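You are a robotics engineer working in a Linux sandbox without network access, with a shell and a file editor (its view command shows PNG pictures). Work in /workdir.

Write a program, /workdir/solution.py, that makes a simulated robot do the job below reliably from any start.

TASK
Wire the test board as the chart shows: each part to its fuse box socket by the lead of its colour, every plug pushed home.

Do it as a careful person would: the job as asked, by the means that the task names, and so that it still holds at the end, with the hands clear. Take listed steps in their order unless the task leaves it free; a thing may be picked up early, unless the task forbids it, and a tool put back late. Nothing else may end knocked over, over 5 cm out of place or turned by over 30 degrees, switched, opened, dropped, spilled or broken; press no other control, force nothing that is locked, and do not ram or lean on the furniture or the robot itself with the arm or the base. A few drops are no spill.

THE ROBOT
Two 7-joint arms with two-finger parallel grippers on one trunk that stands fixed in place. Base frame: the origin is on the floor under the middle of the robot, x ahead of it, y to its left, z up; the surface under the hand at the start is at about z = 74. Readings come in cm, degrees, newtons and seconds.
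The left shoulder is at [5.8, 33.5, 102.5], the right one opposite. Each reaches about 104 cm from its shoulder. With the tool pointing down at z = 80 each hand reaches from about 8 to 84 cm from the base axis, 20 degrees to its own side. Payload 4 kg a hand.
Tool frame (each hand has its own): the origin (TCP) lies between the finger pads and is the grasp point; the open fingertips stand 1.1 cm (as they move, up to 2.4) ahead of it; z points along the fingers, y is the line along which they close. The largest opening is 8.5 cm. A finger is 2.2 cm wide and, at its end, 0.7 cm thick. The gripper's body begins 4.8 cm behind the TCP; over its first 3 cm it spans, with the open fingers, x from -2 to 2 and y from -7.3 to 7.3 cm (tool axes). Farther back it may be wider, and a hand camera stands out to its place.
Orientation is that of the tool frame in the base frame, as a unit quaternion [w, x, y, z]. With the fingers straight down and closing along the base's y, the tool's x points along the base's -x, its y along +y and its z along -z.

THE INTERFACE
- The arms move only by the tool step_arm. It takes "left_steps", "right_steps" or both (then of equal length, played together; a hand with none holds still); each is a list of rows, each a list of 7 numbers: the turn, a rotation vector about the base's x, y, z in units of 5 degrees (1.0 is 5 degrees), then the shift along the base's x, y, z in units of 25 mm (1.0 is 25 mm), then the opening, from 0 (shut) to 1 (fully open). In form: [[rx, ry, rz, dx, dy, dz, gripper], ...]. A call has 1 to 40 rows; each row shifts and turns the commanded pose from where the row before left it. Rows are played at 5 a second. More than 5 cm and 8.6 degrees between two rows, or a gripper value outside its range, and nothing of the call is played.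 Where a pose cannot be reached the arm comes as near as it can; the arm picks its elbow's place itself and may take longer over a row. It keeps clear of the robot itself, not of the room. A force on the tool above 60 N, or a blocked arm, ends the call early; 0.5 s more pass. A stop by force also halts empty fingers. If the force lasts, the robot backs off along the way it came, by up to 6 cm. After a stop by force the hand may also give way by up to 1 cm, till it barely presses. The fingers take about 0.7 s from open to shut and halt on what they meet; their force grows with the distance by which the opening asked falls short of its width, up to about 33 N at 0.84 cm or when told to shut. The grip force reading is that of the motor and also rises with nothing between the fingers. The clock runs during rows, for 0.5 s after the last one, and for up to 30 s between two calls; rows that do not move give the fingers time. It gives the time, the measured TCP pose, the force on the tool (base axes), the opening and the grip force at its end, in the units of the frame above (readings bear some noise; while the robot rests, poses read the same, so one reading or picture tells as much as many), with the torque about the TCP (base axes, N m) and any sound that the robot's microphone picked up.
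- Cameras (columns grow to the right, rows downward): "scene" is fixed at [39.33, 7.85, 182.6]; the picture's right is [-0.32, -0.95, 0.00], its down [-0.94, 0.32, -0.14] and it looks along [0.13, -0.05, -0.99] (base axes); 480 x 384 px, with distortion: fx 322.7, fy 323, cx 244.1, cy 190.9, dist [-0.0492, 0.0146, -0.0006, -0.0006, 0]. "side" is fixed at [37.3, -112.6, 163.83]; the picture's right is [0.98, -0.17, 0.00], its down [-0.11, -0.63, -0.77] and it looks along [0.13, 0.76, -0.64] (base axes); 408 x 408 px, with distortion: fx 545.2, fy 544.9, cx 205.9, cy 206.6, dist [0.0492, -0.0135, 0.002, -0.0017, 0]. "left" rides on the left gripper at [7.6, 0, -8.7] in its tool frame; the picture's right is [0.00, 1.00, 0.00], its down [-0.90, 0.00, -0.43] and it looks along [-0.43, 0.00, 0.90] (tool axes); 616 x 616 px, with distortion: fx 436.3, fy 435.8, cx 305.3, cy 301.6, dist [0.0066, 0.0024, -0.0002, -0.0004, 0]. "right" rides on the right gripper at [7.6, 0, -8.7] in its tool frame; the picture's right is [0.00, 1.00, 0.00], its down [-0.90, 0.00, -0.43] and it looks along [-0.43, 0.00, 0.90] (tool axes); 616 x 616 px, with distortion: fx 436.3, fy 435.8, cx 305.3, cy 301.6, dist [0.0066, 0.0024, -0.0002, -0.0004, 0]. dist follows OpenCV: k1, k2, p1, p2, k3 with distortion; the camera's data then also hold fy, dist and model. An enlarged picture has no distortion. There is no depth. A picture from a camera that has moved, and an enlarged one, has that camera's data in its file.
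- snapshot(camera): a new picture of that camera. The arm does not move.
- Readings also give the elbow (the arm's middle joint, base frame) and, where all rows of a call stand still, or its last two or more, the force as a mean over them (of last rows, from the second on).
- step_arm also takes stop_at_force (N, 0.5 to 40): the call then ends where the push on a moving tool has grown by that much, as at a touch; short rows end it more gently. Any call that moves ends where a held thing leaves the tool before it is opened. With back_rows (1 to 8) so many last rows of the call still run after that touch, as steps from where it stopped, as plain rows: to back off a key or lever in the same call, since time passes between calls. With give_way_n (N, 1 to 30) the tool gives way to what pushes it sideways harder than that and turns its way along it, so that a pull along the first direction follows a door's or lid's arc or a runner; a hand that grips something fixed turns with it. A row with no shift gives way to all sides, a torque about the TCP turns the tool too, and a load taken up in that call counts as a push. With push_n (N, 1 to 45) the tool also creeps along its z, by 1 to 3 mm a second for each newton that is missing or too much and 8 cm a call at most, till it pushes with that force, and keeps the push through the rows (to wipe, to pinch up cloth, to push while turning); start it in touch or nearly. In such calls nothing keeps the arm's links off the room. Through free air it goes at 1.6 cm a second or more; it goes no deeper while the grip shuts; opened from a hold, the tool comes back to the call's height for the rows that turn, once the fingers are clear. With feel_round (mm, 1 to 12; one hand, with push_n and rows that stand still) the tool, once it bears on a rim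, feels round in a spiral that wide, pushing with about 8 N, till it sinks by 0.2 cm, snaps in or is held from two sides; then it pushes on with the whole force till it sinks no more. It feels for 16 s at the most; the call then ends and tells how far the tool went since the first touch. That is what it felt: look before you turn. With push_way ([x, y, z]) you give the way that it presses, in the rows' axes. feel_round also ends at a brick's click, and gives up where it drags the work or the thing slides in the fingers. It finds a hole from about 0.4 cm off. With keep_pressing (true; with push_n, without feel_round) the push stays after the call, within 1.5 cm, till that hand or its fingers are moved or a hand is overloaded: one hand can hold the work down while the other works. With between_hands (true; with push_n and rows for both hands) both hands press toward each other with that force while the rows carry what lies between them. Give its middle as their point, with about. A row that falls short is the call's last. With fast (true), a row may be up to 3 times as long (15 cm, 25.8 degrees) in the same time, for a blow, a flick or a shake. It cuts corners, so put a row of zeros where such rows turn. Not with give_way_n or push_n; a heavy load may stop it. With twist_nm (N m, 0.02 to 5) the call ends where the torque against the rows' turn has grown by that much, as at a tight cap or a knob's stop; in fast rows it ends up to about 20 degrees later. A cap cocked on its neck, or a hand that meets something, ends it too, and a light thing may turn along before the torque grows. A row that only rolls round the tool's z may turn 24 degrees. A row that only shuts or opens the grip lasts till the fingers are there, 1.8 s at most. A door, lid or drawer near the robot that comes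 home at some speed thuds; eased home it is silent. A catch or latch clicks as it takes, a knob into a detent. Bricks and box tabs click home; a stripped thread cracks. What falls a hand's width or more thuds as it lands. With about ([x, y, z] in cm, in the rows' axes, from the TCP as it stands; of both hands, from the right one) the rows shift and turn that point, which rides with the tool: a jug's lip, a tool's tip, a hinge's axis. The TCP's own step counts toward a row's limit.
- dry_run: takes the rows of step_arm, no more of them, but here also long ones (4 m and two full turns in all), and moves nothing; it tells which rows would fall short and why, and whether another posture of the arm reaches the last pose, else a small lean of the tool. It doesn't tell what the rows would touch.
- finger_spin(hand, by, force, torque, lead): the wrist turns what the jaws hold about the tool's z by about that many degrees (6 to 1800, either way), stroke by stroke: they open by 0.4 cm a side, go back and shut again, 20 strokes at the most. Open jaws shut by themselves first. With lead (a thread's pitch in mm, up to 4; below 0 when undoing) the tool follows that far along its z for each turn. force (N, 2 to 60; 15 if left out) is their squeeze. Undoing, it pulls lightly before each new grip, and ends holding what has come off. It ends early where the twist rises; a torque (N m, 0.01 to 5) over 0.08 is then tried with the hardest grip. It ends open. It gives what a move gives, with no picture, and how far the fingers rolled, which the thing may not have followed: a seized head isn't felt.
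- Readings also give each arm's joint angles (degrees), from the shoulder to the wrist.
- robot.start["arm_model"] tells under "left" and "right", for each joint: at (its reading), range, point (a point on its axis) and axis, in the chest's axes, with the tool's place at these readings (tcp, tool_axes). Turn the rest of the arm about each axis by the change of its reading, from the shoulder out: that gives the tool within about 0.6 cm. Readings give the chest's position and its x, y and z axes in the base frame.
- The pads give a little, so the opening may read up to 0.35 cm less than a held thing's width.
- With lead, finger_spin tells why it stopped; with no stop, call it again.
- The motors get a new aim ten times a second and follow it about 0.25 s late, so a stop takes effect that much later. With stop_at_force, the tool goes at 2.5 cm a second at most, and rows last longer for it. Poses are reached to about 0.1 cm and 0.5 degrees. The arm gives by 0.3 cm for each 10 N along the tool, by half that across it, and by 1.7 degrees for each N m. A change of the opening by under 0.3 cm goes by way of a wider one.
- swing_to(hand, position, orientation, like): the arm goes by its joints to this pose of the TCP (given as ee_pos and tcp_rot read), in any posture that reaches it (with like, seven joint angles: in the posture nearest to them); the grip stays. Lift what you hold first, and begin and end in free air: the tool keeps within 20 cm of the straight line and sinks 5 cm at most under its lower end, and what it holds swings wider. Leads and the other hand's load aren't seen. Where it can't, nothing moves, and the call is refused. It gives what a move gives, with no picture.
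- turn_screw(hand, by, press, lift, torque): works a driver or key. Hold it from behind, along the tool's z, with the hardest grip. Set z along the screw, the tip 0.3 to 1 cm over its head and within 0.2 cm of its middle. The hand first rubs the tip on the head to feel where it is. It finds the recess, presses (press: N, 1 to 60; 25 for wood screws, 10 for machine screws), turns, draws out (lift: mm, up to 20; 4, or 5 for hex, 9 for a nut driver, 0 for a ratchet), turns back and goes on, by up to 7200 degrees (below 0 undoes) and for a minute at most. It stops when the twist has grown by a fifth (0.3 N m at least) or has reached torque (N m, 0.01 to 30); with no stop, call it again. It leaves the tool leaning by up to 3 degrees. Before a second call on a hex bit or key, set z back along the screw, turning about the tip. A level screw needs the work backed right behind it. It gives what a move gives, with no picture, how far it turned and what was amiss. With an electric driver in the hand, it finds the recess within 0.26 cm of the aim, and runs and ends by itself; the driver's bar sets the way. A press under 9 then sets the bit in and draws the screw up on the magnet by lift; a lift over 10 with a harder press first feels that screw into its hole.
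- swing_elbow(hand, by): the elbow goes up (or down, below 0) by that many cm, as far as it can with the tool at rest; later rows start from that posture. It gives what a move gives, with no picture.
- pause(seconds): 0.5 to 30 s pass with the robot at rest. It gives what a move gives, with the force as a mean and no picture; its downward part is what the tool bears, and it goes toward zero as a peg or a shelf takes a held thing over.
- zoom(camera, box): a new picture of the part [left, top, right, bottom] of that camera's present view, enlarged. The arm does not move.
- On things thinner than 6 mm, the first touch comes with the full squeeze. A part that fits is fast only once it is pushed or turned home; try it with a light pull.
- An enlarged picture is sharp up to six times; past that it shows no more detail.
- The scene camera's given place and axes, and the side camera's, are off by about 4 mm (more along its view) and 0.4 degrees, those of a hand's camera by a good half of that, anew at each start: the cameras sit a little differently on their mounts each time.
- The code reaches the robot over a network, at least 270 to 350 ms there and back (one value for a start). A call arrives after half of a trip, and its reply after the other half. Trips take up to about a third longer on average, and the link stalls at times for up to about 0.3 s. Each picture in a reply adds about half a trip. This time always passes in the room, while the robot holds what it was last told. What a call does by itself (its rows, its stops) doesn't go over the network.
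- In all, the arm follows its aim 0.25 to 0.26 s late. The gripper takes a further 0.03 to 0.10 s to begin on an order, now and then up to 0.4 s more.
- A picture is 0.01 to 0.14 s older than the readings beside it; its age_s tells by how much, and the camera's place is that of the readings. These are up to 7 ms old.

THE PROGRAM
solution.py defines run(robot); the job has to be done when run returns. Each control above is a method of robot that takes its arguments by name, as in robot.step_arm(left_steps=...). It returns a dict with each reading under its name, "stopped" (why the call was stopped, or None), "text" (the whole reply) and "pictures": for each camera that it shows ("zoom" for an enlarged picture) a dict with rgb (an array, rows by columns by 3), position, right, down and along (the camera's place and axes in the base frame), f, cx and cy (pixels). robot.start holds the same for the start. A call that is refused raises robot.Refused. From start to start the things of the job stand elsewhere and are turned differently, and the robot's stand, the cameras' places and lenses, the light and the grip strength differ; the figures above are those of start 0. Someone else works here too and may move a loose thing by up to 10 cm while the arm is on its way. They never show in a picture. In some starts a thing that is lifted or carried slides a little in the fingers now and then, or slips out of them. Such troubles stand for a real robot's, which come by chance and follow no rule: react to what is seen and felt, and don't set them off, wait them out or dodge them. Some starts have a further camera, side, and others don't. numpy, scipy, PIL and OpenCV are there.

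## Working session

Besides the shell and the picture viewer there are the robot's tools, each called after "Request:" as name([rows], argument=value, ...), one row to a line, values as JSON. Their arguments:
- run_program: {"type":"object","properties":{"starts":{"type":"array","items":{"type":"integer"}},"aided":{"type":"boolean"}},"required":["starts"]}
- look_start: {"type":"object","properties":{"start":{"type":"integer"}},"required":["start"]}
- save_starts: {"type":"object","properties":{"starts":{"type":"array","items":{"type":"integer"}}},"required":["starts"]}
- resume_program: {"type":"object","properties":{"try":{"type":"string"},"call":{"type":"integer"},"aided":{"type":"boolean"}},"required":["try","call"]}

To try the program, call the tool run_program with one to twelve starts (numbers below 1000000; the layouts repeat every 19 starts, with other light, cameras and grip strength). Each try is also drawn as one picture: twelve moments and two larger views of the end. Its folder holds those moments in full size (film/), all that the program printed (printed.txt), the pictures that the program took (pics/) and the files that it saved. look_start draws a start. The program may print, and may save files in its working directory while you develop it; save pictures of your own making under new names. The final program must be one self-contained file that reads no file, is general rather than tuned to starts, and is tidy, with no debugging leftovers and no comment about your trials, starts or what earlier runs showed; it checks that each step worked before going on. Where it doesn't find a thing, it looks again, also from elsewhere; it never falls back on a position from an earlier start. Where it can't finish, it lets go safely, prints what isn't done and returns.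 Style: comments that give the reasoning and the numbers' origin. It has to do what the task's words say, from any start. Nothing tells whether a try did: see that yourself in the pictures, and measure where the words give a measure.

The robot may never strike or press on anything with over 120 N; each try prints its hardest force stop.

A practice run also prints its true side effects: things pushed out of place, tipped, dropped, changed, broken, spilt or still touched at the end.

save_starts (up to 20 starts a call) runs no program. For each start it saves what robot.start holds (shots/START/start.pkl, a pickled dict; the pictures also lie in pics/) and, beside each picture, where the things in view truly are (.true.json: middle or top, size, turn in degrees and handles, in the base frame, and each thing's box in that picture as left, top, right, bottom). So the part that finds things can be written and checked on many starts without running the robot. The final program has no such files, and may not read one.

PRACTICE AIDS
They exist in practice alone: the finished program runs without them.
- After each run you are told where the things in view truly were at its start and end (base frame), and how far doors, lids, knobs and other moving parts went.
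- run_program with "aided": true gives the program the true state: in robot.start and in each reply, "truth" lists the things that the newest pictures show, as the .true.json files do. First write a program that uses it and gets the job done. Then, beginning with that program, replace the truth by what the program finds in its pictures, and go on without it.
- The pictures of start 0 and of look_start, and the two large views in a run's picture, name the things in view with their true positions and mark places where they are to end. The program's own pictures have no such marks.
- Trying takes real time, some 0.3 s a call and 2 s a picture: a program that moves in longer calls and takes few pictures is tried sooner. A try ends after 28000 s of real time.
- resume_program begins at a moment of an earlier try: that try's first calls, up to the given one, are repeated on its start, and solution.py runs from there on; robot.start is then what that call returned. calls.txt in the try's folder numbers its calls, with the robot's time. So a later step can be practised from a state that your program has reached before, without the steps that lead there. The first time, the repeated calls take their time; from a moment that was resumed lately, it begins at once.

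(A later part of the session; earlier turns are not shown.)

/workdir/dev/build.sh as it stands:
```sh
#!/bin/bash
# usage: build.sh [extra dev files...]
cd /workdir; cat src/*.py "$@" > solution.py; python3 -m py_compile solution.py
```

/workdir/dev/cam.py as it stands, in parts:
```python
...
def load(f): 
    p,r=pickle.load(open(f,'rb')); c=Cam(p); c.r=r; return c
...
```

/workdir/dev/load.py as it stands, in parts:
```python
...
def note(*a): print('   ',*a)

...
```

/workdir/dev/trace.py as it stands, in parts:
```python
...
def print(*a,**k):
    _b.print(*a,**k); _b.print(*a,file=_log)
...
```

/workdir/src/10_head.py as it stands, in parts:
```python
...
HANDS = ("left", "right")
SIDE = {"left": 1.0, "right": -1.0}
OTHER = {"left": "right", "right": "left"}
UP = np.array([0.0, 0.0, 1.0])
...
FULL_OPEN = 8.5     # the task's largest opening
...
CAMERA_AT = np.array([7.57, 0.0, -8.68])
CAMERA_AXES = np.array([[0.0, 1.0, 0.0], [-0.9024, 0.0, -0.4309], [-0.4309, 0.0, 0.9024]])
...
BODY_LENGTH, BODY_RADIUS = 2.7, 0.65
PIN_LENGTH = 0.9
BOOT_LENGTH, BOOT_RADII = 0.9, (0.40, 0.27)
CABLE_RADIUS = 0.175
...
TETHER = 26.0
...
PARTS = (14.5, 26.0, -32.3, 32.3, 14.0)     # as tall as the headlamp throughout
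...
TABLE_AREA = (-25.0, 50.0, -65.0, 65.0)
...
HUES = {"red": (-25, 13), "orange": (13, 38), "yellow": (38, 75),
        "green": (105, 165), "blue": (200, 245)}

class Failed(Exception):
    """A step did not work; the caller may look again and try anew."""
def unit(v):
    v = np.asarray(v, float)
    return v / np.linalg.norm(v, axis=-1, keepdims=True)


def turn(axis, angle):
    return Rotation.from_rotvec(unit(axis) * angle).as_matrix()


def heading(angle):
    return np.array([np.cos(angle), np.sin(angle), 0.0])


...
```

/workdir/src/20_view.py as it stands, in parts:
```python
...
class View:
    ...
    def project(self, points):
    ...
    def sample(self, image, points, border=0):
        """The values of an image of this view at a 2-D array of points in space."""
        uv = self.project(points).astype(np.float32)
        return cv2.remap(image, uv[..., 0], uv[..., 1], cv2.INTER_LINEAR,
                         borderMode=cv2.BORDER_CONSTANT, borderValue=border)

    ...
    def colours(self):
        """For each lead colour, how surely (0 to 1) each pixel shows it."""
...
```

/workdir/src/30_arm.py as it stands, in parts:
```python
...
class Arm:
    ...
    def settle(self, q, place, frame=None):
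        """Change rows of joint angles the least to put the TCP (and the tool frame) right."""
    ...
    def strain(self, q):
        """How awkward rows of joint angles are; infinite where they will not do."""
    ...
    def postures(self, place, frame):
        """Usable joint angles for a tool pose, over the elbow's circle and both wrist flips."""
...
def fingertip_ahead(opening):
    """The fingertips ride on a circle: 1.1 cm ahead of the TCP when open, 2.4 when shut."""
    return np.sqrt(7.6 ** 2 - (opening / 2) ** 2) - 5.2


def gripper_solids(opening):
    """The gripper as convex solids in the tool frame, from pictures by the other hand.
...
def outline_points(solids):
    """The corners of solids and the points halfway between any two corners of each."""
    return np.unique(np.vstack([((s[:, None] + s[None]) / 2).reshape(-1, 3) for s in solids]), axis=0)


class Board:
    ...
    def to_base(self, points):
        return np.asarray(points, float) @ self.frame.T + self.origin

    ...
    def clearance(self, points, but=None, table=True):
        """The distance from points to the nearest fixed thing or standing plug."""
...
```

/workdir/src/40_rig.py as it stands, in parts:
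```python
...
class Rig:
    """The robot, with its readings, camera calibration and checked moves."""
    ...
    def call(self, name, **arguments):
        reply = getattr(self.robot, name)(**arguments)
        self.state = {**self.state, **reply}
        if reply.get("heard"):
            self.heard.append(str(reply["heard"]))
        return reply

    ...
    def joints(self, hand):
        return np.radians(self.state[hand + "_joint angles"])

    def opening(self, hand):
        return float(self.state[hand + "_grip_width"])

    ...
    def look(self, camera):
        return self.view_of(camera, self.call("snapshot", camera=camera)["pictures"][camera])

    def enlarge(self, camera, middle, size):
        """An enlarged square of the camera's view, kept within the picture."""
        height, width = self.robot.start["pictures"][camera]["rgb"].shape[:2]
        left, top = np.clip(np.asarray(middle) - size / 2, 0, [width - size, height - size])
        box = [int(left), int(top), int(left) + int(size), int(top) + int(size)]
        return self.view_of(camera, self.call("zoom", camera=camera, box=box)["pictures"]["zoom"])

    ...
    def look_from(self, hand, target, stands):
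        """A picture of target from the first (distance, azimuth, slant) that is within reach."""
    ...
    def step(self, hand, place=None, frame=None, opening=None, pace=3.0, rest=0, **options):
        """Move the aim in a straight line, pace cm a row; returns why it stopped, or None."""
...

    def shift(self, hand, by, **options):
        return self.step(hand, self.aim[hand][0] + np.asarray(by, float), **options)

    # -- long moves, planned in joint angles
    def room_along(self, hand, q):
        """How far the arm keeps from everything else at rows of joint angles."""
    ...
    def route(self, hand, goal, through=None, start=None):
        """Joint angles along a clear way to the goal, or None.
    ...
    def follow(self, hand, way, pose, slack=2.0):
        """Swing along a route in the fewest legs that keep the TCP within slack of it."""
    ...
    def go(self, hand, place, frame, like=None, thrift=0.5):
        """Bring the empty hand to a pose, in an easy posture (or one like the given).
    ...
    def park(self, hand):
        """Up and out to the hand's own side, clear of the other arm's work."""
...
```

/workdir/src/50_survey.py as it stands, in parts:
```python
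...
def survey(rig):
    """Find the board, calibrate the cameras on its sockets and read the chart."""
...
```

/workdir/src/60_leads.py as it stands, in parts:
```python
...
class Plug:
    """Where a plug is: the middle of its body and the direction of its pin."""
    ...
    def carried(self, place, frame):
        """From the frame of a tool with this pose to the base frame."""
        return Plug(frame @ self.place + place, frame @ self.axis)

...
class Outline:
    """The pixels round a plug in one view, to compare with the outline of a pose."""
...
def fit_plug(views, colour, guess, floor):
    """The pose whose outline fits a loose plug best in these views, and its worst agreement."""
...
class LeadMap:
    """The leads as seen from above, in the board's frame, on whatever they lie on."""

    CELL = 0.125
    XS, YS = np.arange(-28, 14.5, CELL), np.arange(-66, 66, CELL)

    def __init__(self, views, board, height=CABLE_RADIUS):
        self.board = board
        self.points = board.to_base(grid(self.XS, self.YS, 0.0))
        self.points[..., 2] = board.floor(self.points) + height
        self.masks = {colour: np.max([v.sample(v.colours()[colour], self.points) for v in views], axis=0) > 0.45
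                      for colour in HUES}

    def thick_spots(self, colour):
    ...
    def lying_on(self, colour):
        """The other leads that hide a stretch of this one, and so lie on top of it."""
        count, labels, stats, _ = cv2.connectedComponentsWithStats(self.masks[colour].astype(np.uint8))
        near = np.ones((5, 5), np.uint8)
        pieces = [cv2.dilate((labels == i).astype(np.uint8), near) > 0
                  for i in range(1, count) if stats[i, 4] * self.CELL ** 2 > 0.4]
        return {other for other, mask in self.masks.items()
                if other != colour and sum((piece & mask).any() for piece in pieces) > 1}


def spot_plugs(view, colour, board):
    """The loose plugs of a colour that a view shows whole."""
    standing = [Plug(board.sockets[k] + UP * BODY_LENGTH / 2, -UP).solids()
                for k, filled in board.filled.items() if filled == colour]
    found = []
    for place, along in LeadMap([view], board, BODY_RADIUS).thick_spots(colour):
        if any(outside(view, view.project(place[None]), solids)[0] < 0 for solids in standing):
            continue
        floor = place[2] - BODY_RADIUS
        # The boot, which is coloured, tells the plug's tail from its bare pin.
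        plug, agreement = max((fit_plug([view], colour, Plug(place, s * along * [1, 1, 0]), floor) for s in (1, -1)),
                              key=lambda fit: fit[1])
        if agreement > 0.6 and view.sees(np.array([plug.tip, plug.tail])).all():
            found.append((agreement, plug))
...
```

```bash
cd /workdir && python3 - <<'EOF'
p='/workdir/src/10_head.py'; s=open(p).read()
s=s.replace('"blue": (200, 245)','"blue": (207, 245)')
open(p,'w').write(s)
p='/workdir/src/60_leads.py'; s=open(p).read()
s=s.replace("XS, YS = np.arange(-28, 14.5, CELL), np.arange(-66, 66, CELL)","XS, YS = np.arange(TABLE_AREA[0], PARTS[0], CELL), np.arange(-62, 62, CELL)")
s=s.replace('''        self.masks = {colour: np.max([v.sample(v.colours()[colour], self.points) for v in views], axis=0) > 0.45
                      for colour in HUES}
''','''        self.masks = {}
        for colour in HUES:
            mask = np.max([view.sample(view.colours()[colour], self.points) for view in views], axis=0) > 0.45
            # Specks arise where two leads meet and their colours mix.
            _, labels, stats, _ = cv2.connectedComponentsWithStats(mask.astype(np.uint8))
            self.masks[colour] = mask & (stats[:, 4] * self.CELL ** 2 > 0.4)[labels]
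''')
s=s.replace('''        count, labels, stats, _ = cv2.connectedComponentsWithStats(self.masks[colour].astype(np.uint8))
        near = np.ones((5, 5), np.uint8)
        pieces = [cv2.dilate((labels == i).astype(np.uint8), near) > 0
                  for i in range(1, count) if stats[i, 4] * self.CELL ** 2 > 0.4]
''','''        count, labels = cv2.connectedComponents(self.masks[colour].astype(np.uint8))
        pieces = [cv2.dilate((labels == i).astype(np.uint8), np.ones((5, 5), np.uint8)) > 0
                  for i in range(1, count)]
''')
s=s.replace('''                if other != colour and sum((piece & mask).any() for piece in pieces) > 1}
''','''                if other != colour and sum((piece & mask).any() for piece in pieces) > 1}

    def in_the_way(self, place, frame, opening, colour, spare):
        """The area of leads that the fingers would meet at this pose or in shutting.

        The lead to be gripped does not count within spare cm of the fingers' middle.
        """
        area = 0.0
        for name, mask in self.masks.items():
            thick = cv2.morphologyEx(mask.astype(np.uint8), cv2.MORPH_OPEN, np.ones((7, 7), np.uint8))[mask] > 0
            tops = self.points[mask] + np.outer(np.where(thick, 2 * BODY_RADIUS, 2 * CABLE_RADIUS) - self.height, UP)
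            x, y, z = ((tops - place) @ frame).T
            hit = (np.abs(x) < 1.2) & (z < fingertip_ahead(0)) & (np.abs(y) < opening / 2 + 1.1)
            area += (hit & ((name != colour) | (np.abs(y) > spare))).sum() * self.CELL ** 2
        return area
''')
s=s.replace("        self.board = board\n        self.points","        self.height = height\n        self.points")
s=s.rstrip('\n')+'''


def fit_held(view, colour, held):
    """Where an enlarged hand picture shows the plug that was last known as held (tool frame).

    The camera looks along the plane of the pads, so it shows well how far the
    plug has slid along itself, and only roughly how far toward or from it.
    """
    def pose(v):
        return Plug(held.place + v[0] * held.axis + v[1] * np.cross([0, 1, 0], held.axis) + [0, v[2], 0],
                    turn([0, 1, 0], v[3]) @ held.axis).carried(*view.tool)

    def misses(v):
        return np.r_[v / [1.0, 0.1, 0.1, 0.05, 0.05], outline.misses(pose(v), v[4]) / 0.05]

    # The pads mirror the plug, so only the lane between them counts.
    lane = np.array([[x, y, z] for x, z in ((6, 9), (-7, -3)) for y in (-0.5, 0.5)])
    view.hidden[:] = 255
    cv2.fillConvexPoly(view.hidden, cv2.convexHull(
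        view.project(lane @ view.tool[1].T + view.tool[0]).round().astype(np.int32)), 0)
    outline = Outline(view, colour, pose(np.zeros(5)), margin=1.5)
    v = min((np.r_[slide, 0, 0, 0, 0] for slide in np.arange(-1.5, 1.6, 0.15)), key=lambda v: (misses(v) ** 2).sum())
    outline = Outline(view, colour, pose(v), margin=0.4)
    v = least_squares(misses, v, x_scale=0.1, max_nfev=10, ftol=1e-4).x
    return v, outline.agreement(pose(v))


'''
open(p,'w').write(s)
EOF
cat > src/70_grips.py <<'EOF'
# ---------------------------------------------------------------- grips

# The fingers lean this far from the vertical on a lying plug. Any more and the
# gripper's back meets the table; any less and the camera meets the board once
# the plug is stood up.
LEAN = np.radians(55)
AJAR = 2.6          # the opening round a plug: 0.65 cm to spare on each side
PAD_WIDTH = 2.2


def slant_grip(plug, floor):
    """The tool pose that takes a plug slantwise from its cable side."""
    over = unit(UP - plug.axis * plug.axis[2])
    x, z = plug.axis * np.cos(LEAN) + over * np.sin(LEAN), plug.axis * np.sin(LEAN) - over * np.cos(LEAN)
    # The fingertips' one corner all but touches the table, and their other
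    # stays 0.3 cm behind the body's face, and so off the socket's top.
    corner = (plug.place + plug.axis * (BODY_LENGTH / 2 - 0.3 - PAD_WIDTH * np.cos(LEAN))
              - over * (BODY_RADIUS - 0.1))
    corner[2] = max(corner[2], floor + 0.1)
    return corner + x * PAD_WIDTH / 2 - z * fingertip_ahead(2 * BODY_RADIUS), np.c_[x, np.cross(z, x), z]


def pin_down(held, tip, azimuth):
    """The tool pose that stands a held plug's tip at a point, the fingers toward the azimuth."""
    side = np.array([0.0, 1.0, 0.0])
    in_tool = np.c_[held.axis, side, np.cross(held.axis, side)]
    across = np.cross(UP, heading(azimuth)) * -1.0
    frame = np.c_[-UP, across, np.cross(-UP, across)] @ in_tool.T
    return tip - frame @ held.tip, frame


HAND_POINTS = [outline_points(solids) for solids in gripper_solids(AJAR)]


def hand_room(board, place, frame, but=None):
    """How far the gripper, ajar at this pose, is from fixed things and standing plugs.

    The fingers may come 0.6 cm closer than the rest, and down to the table.
    """
    fingers, rest = (points @ frame.T + place for points in HAND_POINTS)
    return min(board.clearance(fingers, but, table=False).min() + 0.6, board.clearance(rest, but).min())


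def entries(rig, hand, held, socket, height):
    """Ways to stand a held plug over a socket: rows of (azimuth, cost, joint angles)."""
    arm, board, rows = rig.arms[hand], rig.board, [np.empty((0, 9))]
    for azimuth in board.yaw + np.radians(np.arange(-90, 91, 15)):
        place, frame = pin_down(held, board.sockets[socket] - UP * PIN_LENGTH, azimuth)
        room = hand_room(board, place, frame, socket)
        if room < 0.7:
            continue
        q, cost = arm.postures(place + UP * height, frame)
        if len(q):
            cost = cost + arm.strain(arm.settle(q, place, frame)) + 4 * max(0.0, 0.9 - room)
            # Standing plugs carry arches of cable, which the hand had better leave alone too.
            body = HAND_POINTS[1] @ frame.T + place
            for k in board.filled:
                if k != socket:
                    cost += 0.3 * max(0.0, 5 - np.linalg.norm(body - board.sockets[k] - UP * 6, axis=1).min())
            rows.append(np.c_[np.full(len(q), azimuth), cost, q][np.isfinite(cost)])
    return np.vstack(rows)


def travel(start, goals):
    """What it costs to go between postures; the wrist's joints count most, as they wave the plug."""
    return np.linalg.norm((goals - start) * [0.4, 0.4, 0.4, 0.4, 0.6, 0.6, 0.5], axis=-1) ** 1.5


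EOF
cat > src/80_job.py <<'EOF'
# ---------------------------------------------------------------- the job

HIGH_LOOK, LOW_LOOK = 15.0, 6.0     # over a grip; the two views together tell a plug's height
CARRY = 14.0        # the lift at which the hand clears standing plugs and their cables
HOVER = 1.5         # of the pin over its socket


class Awkward(Failed):
    """A plug cannot be taken for plugging in where and how it lies."""


class Job:
    """Plugs the leads in one by one, and keeps track of what lies and stands where."""

    def __init__(self, rig, wiring):
        self.rig, self.board, self.wiring = rig, rig.board, wiring
        self.loose = {colour: [] for colour in wiring}      # where plugs were last seen lying
        self.hand = "right"     # the hand that is out; the other is parked

    def use(self, hand):
        self.rig.park(OTHER[hand])
        self.hand = hand

    def anchor(self, colour):
        """Where the cable leaves the lead's standing plug, or None."""
        for socket in self.wiring[colour]:
            if self.board.filled.get(socket) == colour:
                return self.board.sockets[socket] + UP * (BODY_LENGTH + BOOT_LENGTH)
        return None

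    # -- finding

    def overview(self, x, y):
        """A picture from above of about 50 by 30 cm round a point of the board's frame."""
        target = self.board.to_base([x, y, 0.0])
        if target[1] * SIDE[self.hand] < -14:
            self.use(OTHER[self.hand])
        inward = -30 * np.sign(target[1] - 33 * SIDE[self.hand])
        return self.rig.look_from(self.hand, target, [(38, 0, 5), (36, 0, -5), (34, 0, 20),
                                                      (34, -inward, 10), (34, -2 * inward, 25)])

    def scan(self, colours):
        """Look over the whole table in front of the parts for the loose plugs of these colours."""
        views = [self.overview(-12, y * SIDE[self.hand] if i == 0 else y * side)
                 for side in [SIDE[self.hand]] for i, y in enumerate((36, 11, -11, -36))]
        for colour in colours:
            self.loose[colour] = []
            for view in views:
                for plug in spot_plugs(view, colour, self.board):
                    if all(np.linalg.norm(plug.place - known.place) > 1.5 for known in self.loose[colour]):
                        self.loose[colour].append(plug)
        return LeadMap(views, self.board)

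    def order(self, leads):
        """Leads on top go first, or they would be carried along. Otherwise the
        long ones do, as the slack of short ones may come to lie over sockets."""
        def span(colour):
            return np.linalg.norm(np.subtract(*self.board.sockets[list(self.wiring[colour])]))

        above = {colour: leads.lying_on(colour) for colour in self.wiring}
        left = sorted(self.wiring, key=span, reverse=True)
        while left:
            colour = min(left, key=lambda c: len(above[c] & set(left)))
            left.remove(colour)
            yield colour

    # -- taking a plug

    def floor_at(self, plug):
        """The highest of what lies under a plug and under the fingertips beside it."""
        across = unit(np.cross(UP, plug.axis))
        return self.board.floor(plug.place + np.outer([-2.2, -1, 0, 1, 2.2], across)).max()

    def stops(self, colour, socket):
        """The points that a carried plug is to pass, and its final height over the socket.

        With one end plugged in, the other is drawn up over it, so that the
        slack hangs clear of the other plugs on the way across.
        """
        anchor = self.anchor(colour)
        if anchor is None:
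            return [], CARRY - 3
        span = np.linalg.norm((anchor - self.board.sockets[socket])[:2])
        return [anchor + UP * 21], float(np.clip(np.sqrt(max(TETHER ** 2 - span ** 2, 0)) - 2, 7, 20))

    def plan_carry(self, hand, start, held, colour, socket, options=None):
        """The way from a posture to over the socket, and the azimuth of the fingers there."""
        through, height = self.stops(colour, socket)
        options = entries(self.rig, hand, held, socket, height) if options is None else options
        for row in options[np.argsort(options[:, 1] + travel(start, options[:, 2:]))[:15]]:
            way = self.rig.route(hand, row[2:], through, start)
            if way is not None:
                return way, row[0]
        raise Failed("there is no clear way to the socket")

    def reach_for(self, plug, colour, socket):
        """Bring a hand high over the plug, in a posture from which it can go on to the socket."""
        rig = self.rig
        place, frame = slant_grip(plug, self.floor_at(plug))
        if hand_room(self.board, place, frame) < 0.7:
            raise Awkward("the hand has no room at the plug")
        held, choices = plug.held(place, frame), []
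        for hand in HANDS:
            arm = rig.arms[hand]
            q, cost = arm.postures(place + UP * CARRY, frame)
            options = entries(rig, hand, held, socket, self.stops(colour, socket)[1])
            if len(q) and len(options):
                cost = (cost + arm.strain(arm.settle(q, place, frame)) + 0.3 * (hand != self.hand)
                        + (options[:, 1] + travel(q[:, None], options[:, 2:])).min(1))
                choices += [(cost[i], hand, q[i], options) for i in np.argsort(cost)[:6] if np.isfinite(cost[i])]
        for cost, hand, q, options in sorted(choices, key=lambda choice: choice[0]):
            try:
                self.use(hand)
                if rig.room_along(hand, rig.arms[hand].settle(q[None], place, frame))[0] > -0.3:
                    self.plan_carry(hand, q, held, colour, socket, options)
                    note('reach', hand, cost, np.degrees(q).round())
                    return rig.go(hand, place + UP * HIGH_LOOK, frame, like=q)
            except Failed as trouble:
                note('reach:', trouble)
                continue
        raise Awkward("no arm can take the plug as it lies")

    def look_again(self, plug, colour):
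        """A new picture, and the plug as it shows there; fails if it has gone or been turned."""
        view = self.rig.look(self.hand)
        seen = spot_plugs(view, colour, self.board)
        now = min(seen, key=lambda p: np.linalg.norm(p.place - plug.place), default=None)
        self.loose[colour] = seen + [p for p in self.loose[colour] if p is not plug
                                     and all(np.linalg.norm(p.place - s.place) > 1.5 for s in seen)]
        if now is None or np.linalg.norm(now.place - plug.place) > 4 or now.axis @ plug.axis < 0.9:
            raise Failed("the plug is not where it was")
        return view, now

    def take(self, plug, colour, socket):
        """Grip a lying plug and lift it; returns its pose in the tool frame."""
        rig, board = self.rig, self.board
        self.reach_for(plug, colour, socket)
        hand = self.hand
        high, plug = self.look_again(plug, colour)
        place, frame = slant_grip(plug, self.floor_at(plug))
        rig.glide(hand, place + UP * LOW_LOOK, frame, opening=5.0)
        low, seen = self.look_again(plug, colour)
        floor = board.floor(seen.place)
        plug, agreement = fit_plug([high, low], colour, seen, floor)
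        note('plug', plug.place, plug.axis, 'over floor %.2f agreement %.2f' % (plug.place[2] - floor, agreement))
        if agreement < 0.6:
            raise Failed("the plug moved between two looks")
        if abs(plug.place[2] - floor - BODY_RADIUS) < 0.15 and abs(plug.axis[2]) < 0.08:
            plug = Plug([*plug.place[:2], floor + BODY_RADIUS], plug.axis * [1, 1, 0])     # it lies flat
        place, frame = slant_grip(plug, self.floor_at(plug))
        if abs(plug.axis[2]) > 0.2 or place[2] > slant_grip(plug, -np.inf)[0][2] + 0.15:
            raise Awkward("the plug does not lie flat")
        if hand_room(board, place, frame) < 0.7:
            raise Awkward("the hand has no room at the plug")
        if LeadMap([high, low], board).in_the_way(place, frame, AJAR, colour, BODY_RADIUS + 0.35) > 0.05:
            raise Awkward("a cable lies too close to the plug")
        rig.glide(hand, place + UP * 1.8, frame, opening=AJAR)
        if rig.step(hand, place, pace=0.45, stop_at_force=5) and rig.pose(hand)[0][2] > place[2] + 0.2:
            raise Awkward("the fingers met something beside the plug")
        rig.step(hand, opening=0, rest=1)
        self.loose[colour] = [p for p in self.loose[colour] if p is not seen]
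        if not self.holding():
            raise Failed(f"the fingers shut to {rig.opening(hand):.2f} cm, not on a plug alone")
        # Shutting centres the plug between the pads and leaves the rest of its pose alone.
        held = plug.held(*rig.pose(hand))
        note('held', held.tip, held.axis)
        rig.glide(hand, place + UP * CARRY, pace=2.0)
        return Plug(held.place * [1, 0, 1], held.axis * [1, 0, 1])

    def holding(self):
        return abs(self.rig.opening(self.hand) - 2 * BODY_RADIUS) < 0.15

    def check_hold(self, held, colour):
        rig, hand = self.rig, self.hand
        if not self.holding():
            raise Failed("the plug has left the fingers")
        picture = rig.robot.start["pictures"][hand]
        x, y, z = CAMERA_AXES @ (held.place + held.axis * 0.5 - CAMERA_AT)
        view = rig.enlarge(hand, np.array([x, y]) / z * picture["f"] + [picture["cx"], picture["cy"]], 240)
        v, agreement = fit_held(view, colour, held)
        note('in hand', v, agreement)
        return held

    # -- plugging in

    def push_home(self, held, socket, azimuth):
        rig, hand, mouth = self.rig, self.hand, self.board.sockets[socket]

        def tip():
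            return held.carried(*rig.pose(hand)).tip - mouth

        rig.heard.clear()
        rig.glide(hand, *pin_down(held, mouth + UP * 0.35, azimuth))
        note('tip', tip())
        reply = rig.call("step_arm", **{hand + "_steps": [[0.0] * 7] * 3}, push_n=14, push_way=[0, 0, -1], feel_round=4)
        rig.aim[hand] = rig.pose(hand)
        note('tip', tip(), reply['text'][-400:] if self.board.filled == {} else {k: v for k, v in reply.items() if not k.startswith(('left', 'right', 'chest', 'text', 'pic', 'truth'))})
        if "snap" not in rig.heard:
            raise Failed("the plug did not snap home")

    def release(self):
        """Open just enough to free the plug, and draw the fingers back along themselves."""
        rig, hand = self.rig, self.hand
        rig.step(hand, opening=AJAR, rest=1)
        rig.step(hand, rig.aim[hand][0] - 7 * rig.aim[hand][1][:, 2], pace=1.5)
        rig.step(hand, rig.aim[hand][0] + UP * 6, opening=FULL_OPEN)

    def plug_in(self, colour, socket):
        """One go at putting a loose plug of this colour into the socket."""
        rig, mouth = self.rig, self.board.sockets[socket]
        if not self.loose[colour]:
            self.scan([colour])
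        if not self.loose[colour]:
            raise Failed("no loose plug is in view")
        # The farther end goes first: the nearer one can then stay where it lies.
        plug = max(self.loose[colour], key=lambda p: np.linalg.norm(p.place - mouth))
        held = self.check_hold(self.take(plug, colour, socket), colour)
        hand = self.hand
        way, azimuth = self.plan_carry(hand, rig.joints(hand), held, colour, socket)
        note('azimuth', np.degrees(azimuth))
        rig.follow(hand, way, pin_down(held, mouth + UP * (self.stops(colour, socket)[1] - PIN_LENGTH), azimuth))
        rig.glide(hand, *pin_down(held, mouth + UP * HOVER, azimuth), pace=2.0)
        held = self.check_hold(held, colour)
        self.push_home(held, socket, azimuth)
        self.board.filled[socket] = colour
        self.release()

    def wire(self, colour):
        for socket in self.wiring[colour]:
            for attempt in range(4):
                if socket in self.board.filled:
                    break
                checkpoint(self, colour, socket)
                try:
                    self.plug_in(colour, socket)
                except Failed as trouble:
                    print(f"{colour} lead: {trouble}")
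                    if 'not where' not in str(trouble):
                        raise


EOF
python3 - <<'EOF'
p='/workdir/src/40_rig.py'; s=open(p).read()
s=s.replace('''    def shift(self, hand, by, **options):
        return self.step(hand, self.aim[hand][0] + np.asarray(by, float), **options)
''','''    def glide(self, hand, *pose, **options):
        """A straight move that has to get there."""
        stopped = self.step(hand, *pose, **options)
        if stopped:
            raise Failed(f"a move was stopped: {stopped}")
''')
open(p,'w').write(s)
EOF
cat >> dev/trace.py <<'EOF'
def checkpoint(job,*what):
    rig=job.rig; robot=rig.robot; rig.robot=None
    def plain(o):
        if isinstance(o,(Plug,Board,Arm,Rig,Job)): return ('@'+type(o).__name__,plain(o.__dict__))
        if isinstance(o,dict): return {k:plain(v) for k,v in o.items()}
        if isinstance(o,list): return [plain(v) for v in o]
        return o
    st=rig.state; rig.state={k:v for k,v in st.items() if k not in('pictures',)}
    _pickle.dump((plain(job),dict(robot.start),what),open(f'ck{rig.ncall:03d}.pkl','wb')); rig.robot=robot; rig.state=st
    note('== checkpoint',rig.ncall,*what)
def restore(robot,path):
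    def build(o):
        if isinstance(o,tuple) and len(o)==2 and isinstance(o[0],str) and o[0][:1]=='@':
            c=globals()[o[0][1:]]; x=c.__new__(c); x.__dict__=build(o[1]); return x
        if isinstance(o,dict): return {k:build(v) for k,v in o.items()}
        if isinstance(o,list): return [build(v) for v in o]
        return o
    j,start,what=_pickle.load(open(path,'rb')); job=build(j); job.board=job.rig.board
    job.rig.state={**job.rig.state,**robot.start}; robot.start=start; job.rig.robot=robot
    return job,what
EOF
cat > dev/e6.py <<'EOF'
def run(robot):
    rig=Rig(robot)
    job=Job(rig,survey(rig))
    try:
        order=list(job.order(job.scan(job.wiring))); print(order)
        for colour in order:
            job.wire(colour)
            v=rig.look('scene'); rig.enlarge('scene',v.project(rig.board.to_base([-3,0,0])),210)
    except Failed as e: print('END',e)
    print(rig.board.filled)
EOF
cat > /tmp/t12.py <<'EOF'
exec(open('/workdir/dev/load.py').read())
p=Plug([50,10,74.65],[0,1,0]); g=slant_grip(p,74); h=p.held(*g); print(g,h.tip,h.axis)
pl,fr=pin_down(h,np.array([60,0,77.6]),0.); print(pl,fr,h.carried(pl,fr).axis,np.linalg.det(fr))
EOF
python3 /tmp/t12.py
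```

```text
(array([50.  ,  8.48, 76.36]), array([[ 0.  ,  1.  ,  0.  ],
       [ 0.57, -0.  ,  0.82],
       [ 0.82,  0.  , -0.57]])) [0.76 0.   4.07] [0.57 0.   0.82]
[61.71  0.   81.37] [[ 0.82  0.   -0.57]
 [ 0.   -1.    0.  ]
 [-0.57  0.   -0.82]] [ 0.  0. -1.] 1.0
```

```bash
cd /workdir && sed -i 's/across = np.cross(UP, heading(azimuth)) \* -1.0/across = np.cross(UP, heading(azimuth))/' src/70_grips.py && python3 /tmp/t12.py && dev/build.sh dev/trace.py dev/e6.py
```

```text
(array([50.  ,  8.48, 76.36]), array([[ 0.  ,  1.  ,  0.  ],
       [ 0.57, -0.  ,  0.82],
       [ 0.82,  0.  , -0.57]])) [0.76 0.   4.07] [0.57 0.   0.82]
[58.29  0.   81.37] [[-0.82  0.    0.57]
 [ 0.    1.    0.  ]
 [-0.57  0.   -0.82]] [-0.  0. -1.] 1.0
```

Request:
run_program(starts=[0,1,3], aided=true)

```text
start 0: the program ran to its end; ended at 204 s after 88 calls; force stops 0; side effects: wb yellow lead a is still touched; picture: runs/010_start0/film.png
truly, at the start (base frame, cm): blue lead middle [47.8, 16.3, 74.3]; blue bullet plug middle [48.5, 33.4, 74.6], turned 177.0 degrees; blue bullet plug middle [47.2, -0.9, 74.6], turned -2.0 degrees; green lead middle [46.7, -25.8, 74.4]; green bullet plug middle [51.0, -9.2, 74.6], turned -15.0 degrees; green bullet plug middle [41.9, -42.3, 74.6], turned 164.0 degrees; orange lead middle [42.0, 9.5, 74.3]; orange bullet plug middle [42.9, 26.7, 74.6], turned 176.0 degrees; orange bullet plug middle [41.2, -7.7, 74.6], turned -2.0 degrees; yellow lead middle [52.5, 16.0, 74.3]; yellow bullet plug middle [52.9, 33.2, 74.6], turned 178.0 degrees; yellow bullet plug middle [52.1, -1.2, 74.6], turned -1.0 degrees; red lead middle [46.7, -32.5, 74.3]; red bullet plug middle [47.3, -15.3, 74.6], turned -2.0 degrees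; red bullet plug middle [45.9, -49.6, 74.6], turned 177.0 degrees
truly, at the end (base frame, cm): blue lead middle [67.9, 10.3, 81.9]; blue bullet plug middle [61.9, -1.0, 78.9], turned -86.0 degrees; blue bullet plug middle [70.5, 20.0, 78.3], turned -116.0 degrees; green lead middle [46.7, -25.8, 74.4]; green bullet plug middle [51.0, -9.2, 74.6], turned -15.0 degrees; green bullet plug middle [41.9, -42.3, 74.6], turned 164.0 degrees; orange lead middle [42.0, 9.5, 74.3]; orange bullet plug middle [42.9, 26.7, 74.6], turned 176.0 degrees; orange bullet plug middle [41.2, -7.7, 74.6], turned -2.0 degrees; yellow lead middle [52.6, 18.3, 80.8]; yellow bullet plug middle [53.0, 33.1, 88.5], turned 177.0 degrees; yellow bullet plug middle [52.1, 2.9, 74.7], turned -4.0 degrees; red lead middle [46.7, -32.5, 74.3]; red bullet plug middle [47.3, -15.3, 74.6], turned -2.0 degrees; red bullet plug middle [45.9, -49.6, 74.6], turned 177.0 degrees
board at [61.9  -5.   74.02], turned 0.0 degrees; sockets fit to 0.07 px
['blue', 'yellow', 'green', 'red', 'orange']
blue lead: the plug is not where it was
yellow lead: a swing was refused: it found no way there; nothing moved
END a swing was refused: it found no way there; nothing moved
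{1: 'blue', 5: 'blue'}

start 1: the program ran to its end; ended at 179 s after 69 calls; force stops 0; side effects: none; picture: runs/010_start1/film.png
truly, at the start (base frame, cm): blue lead middle [42.7, 21.2, 74.3]; blue bullet plug middle [43.9, 38.3, 74.6], turned 176.0 degrees; blue bullet plug middle [41.6, 4.0, 74.6], turned -3.0 degrees; green lead middle [48.3, -19.7, 74.3]; green bullet plug middle [46.3, -2.6, 74.6], turned 7.0 degrees; green bullet plug middle [50.2, -36.7, 74.6], turned -174.0 degrees; orange lead middle [36.1, 10.5, 74.3]; orange bullet plug middle [36.1, 27.7, 74.6], turned 180.0 degrees; orange bullet plug middle [36.2, -6.7, 74.6], turned 1.0 degrees; yellow lead middle [49.4, 26.5, 74.3]; yellow bullet plug middle [52.2, 43.5, 74.6], turned 170.0 degrees; yellow bullet plug middle [46.8, 9.5, 74.6], turned -8.0 degrees; red lead middle [44.0, -28.2, 74.3]; red bullet plug middle [42.7, -11.1, 74.6], turned 5.0 degrees; red bullet plug middle [45.1, -45.3, 74.6], turned -177.0 degrees
truly, at the end (base frame, cm): blue lead middle [48.1, 1.9, 79.2]; blue bullet plug middle [56.9, 4.0, 78.9], turned -83.0 degrees; blue bullet plug middle [37.4, 10.4, 74.7], turned 31.0 degrees; green lead middle [48.3, -19.7, 74.3]; green bullet plug middle [46.3, -2.6, 74.6], turned 7.0 degrees; green bullet plug middle [50.2, -36.7, 74.6], turned -174.0 degrees; orange lead middle [35.9, 10.5, 74.3]; orange bullet plug middle [36.0, 27.7, 74.7], turned 8.0 degrees; orange bullet plug middle [36.1, -6.7, 74.7], turned 26.0 degrees; yellow lead middle [49.4, 26.5, 74.3]; yellow bullet plug middle [52.2, 43.5, 74.6], turned 170.0 degrees; yellow bullet plug middle [46.8, 9.5, 74.7], turned -8.0 degrees; red lead middle [44.0, -28.2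, 74.3]; red bullet plug middle [42.7, -11.1, 74.6], turned 5.0 degrees; red bullet plug middle [45.1, -45.3, 74.6], turned -177.0 degrees
board at [56.92  0.03 74.05], turned 0.0 degrees; sockets fit to 0.08 px
looking at the chart again: the chart's lettering does not match the board's
['blue', 'red', 'yellow', 'green', 'orange']
blue lead: the plug is not where it was
blue lead: a cable lies too close to the plug
END a cable lies too close to the plug
{1: 'blue'}

start 3: the program ran to its end; ended at 154 s after 62 calls; force stops 0; side effects: none; picture: runs/010_start3/film.png
truly, at the start (base frame, cm): blue lead middle [41.8, 30.2, 74.3]; blue bullet plug middle [41.2, 47.4, 74.6], turned -178.0 degrees; blue bullet plug middle [42.4, 13.1, 74.6], turned 3.0 degrees; green lead middle [38.0, -17.7, 74.3]; green bullet plug middle [38.7, -0.6, 74.6], turned -2.0 degrees; green bullet plug middle [37.1, -34.9, 74.6], turned 177.0 degrees; orange lead middle [36.6, 26.8, 74.3]; orange bullet plug middle [35.9, 44.0, 74.6], turned -178.0 degrees; orange bullet plug middle [37.4, 9.7, 74.6], turned 3.0 degrees; yellow lead middle [43.6, 22.0, 74.3]; yellow bullet plug middle [40.1, 38.7, 74.7], turned -160.0 degrees; yellow bullet plug middle [46.5, 5.1, 74.6], turned 11.0 degrees; red lead middle [48.4, -20.1, 74.3]; red bullet plug middle [50.1, -3.1, 74.6], turned -6.0 degrees; red bullet plug middle [46.5, -37.2, 74.6], turned 173.0 degrees
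truly, at the end (base frame, cm): blue lead middle [41.8, 30.2, 74.3]; blue bullet plug middle [41.2, 47.4, 74.6], turned -178.0 degrees; blue bullet plug middle [42.4, 13.1, 74.6], turned 3.0 degrees; green lead middle [38.0, -17.7, 74.3]; green bullet plug middle [38.7, -0.6, 74.6], turned -2.0 degrees; green bullet plug middle [37.1, -34.9, 74.6], turned 177.0 degrees; orange lead middle [36.6, 26.8, 74.3]; orange bullet plug middle [35.9, 44.0, 74.6], turned -178.0 degrees; orange bullet plug middle [37.4, 9.7, 74.6], turned 3.0 degrees; yellow lead middle [43.6, 22.0, 74.3]; yellow bullet plug middle [40.1, 38.7, 74.7], turned -160.0 degrees; yellow bullet plug middle [46.5, 5.1, 74.6], turned 11.0 degrees; red lead middle [58.1, -1.5, 79.9]; red bullet plug middle [49.9, -5.6, 75.0], turned -127.0 degrees; red bullet plug middle [56.9, -3.0, 78.9], turned -98.0 degrees; wiring chart middle [93.4, 5.2, 87.3], turned -89.0 degrees
board at [56.89  4.99 74.07], turned 0.1 degrees; sockets fit to 0.13 px
['red', 'yellow', 'blue', 'green', 'orange']
red lead: the hand has no room at the plug
END the hand has no room at the plug
{4: 'red'}
```

```bash
cd /workdir && wc -l src/*.py dev/*.py && ls runs | tail -20
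```

```text
   85 src/10_head.py
   83 src/20_view.py
  182 src/30_arm.py
  221 src/40_rig.py
  243 src/50_survey.py
  187 src/60_leads.py
   68 src/70_grips.py
  241 src/80_job.py
   53 dev/base.py
   25 dev/cam.py
   19 dev/e1.py
   31 dev/e2.py
   21 dev/e3.py
   24 dev/e4.py
   13 dev/e5.py
   10 dev/e6.py
   42 dev/kin.py
   35 dev/load.py
   12 dev/mont.py
   48 dev/trace.py
 1643 total
002_start0
003_start0
004_start0
005_start0
006_start0
006_start1
006_start11
006_start17
007_start1
007_start11
007_start17
007_start2
008_start10
008_start15
008_start8
010_start0
010_start1
010_start3
```

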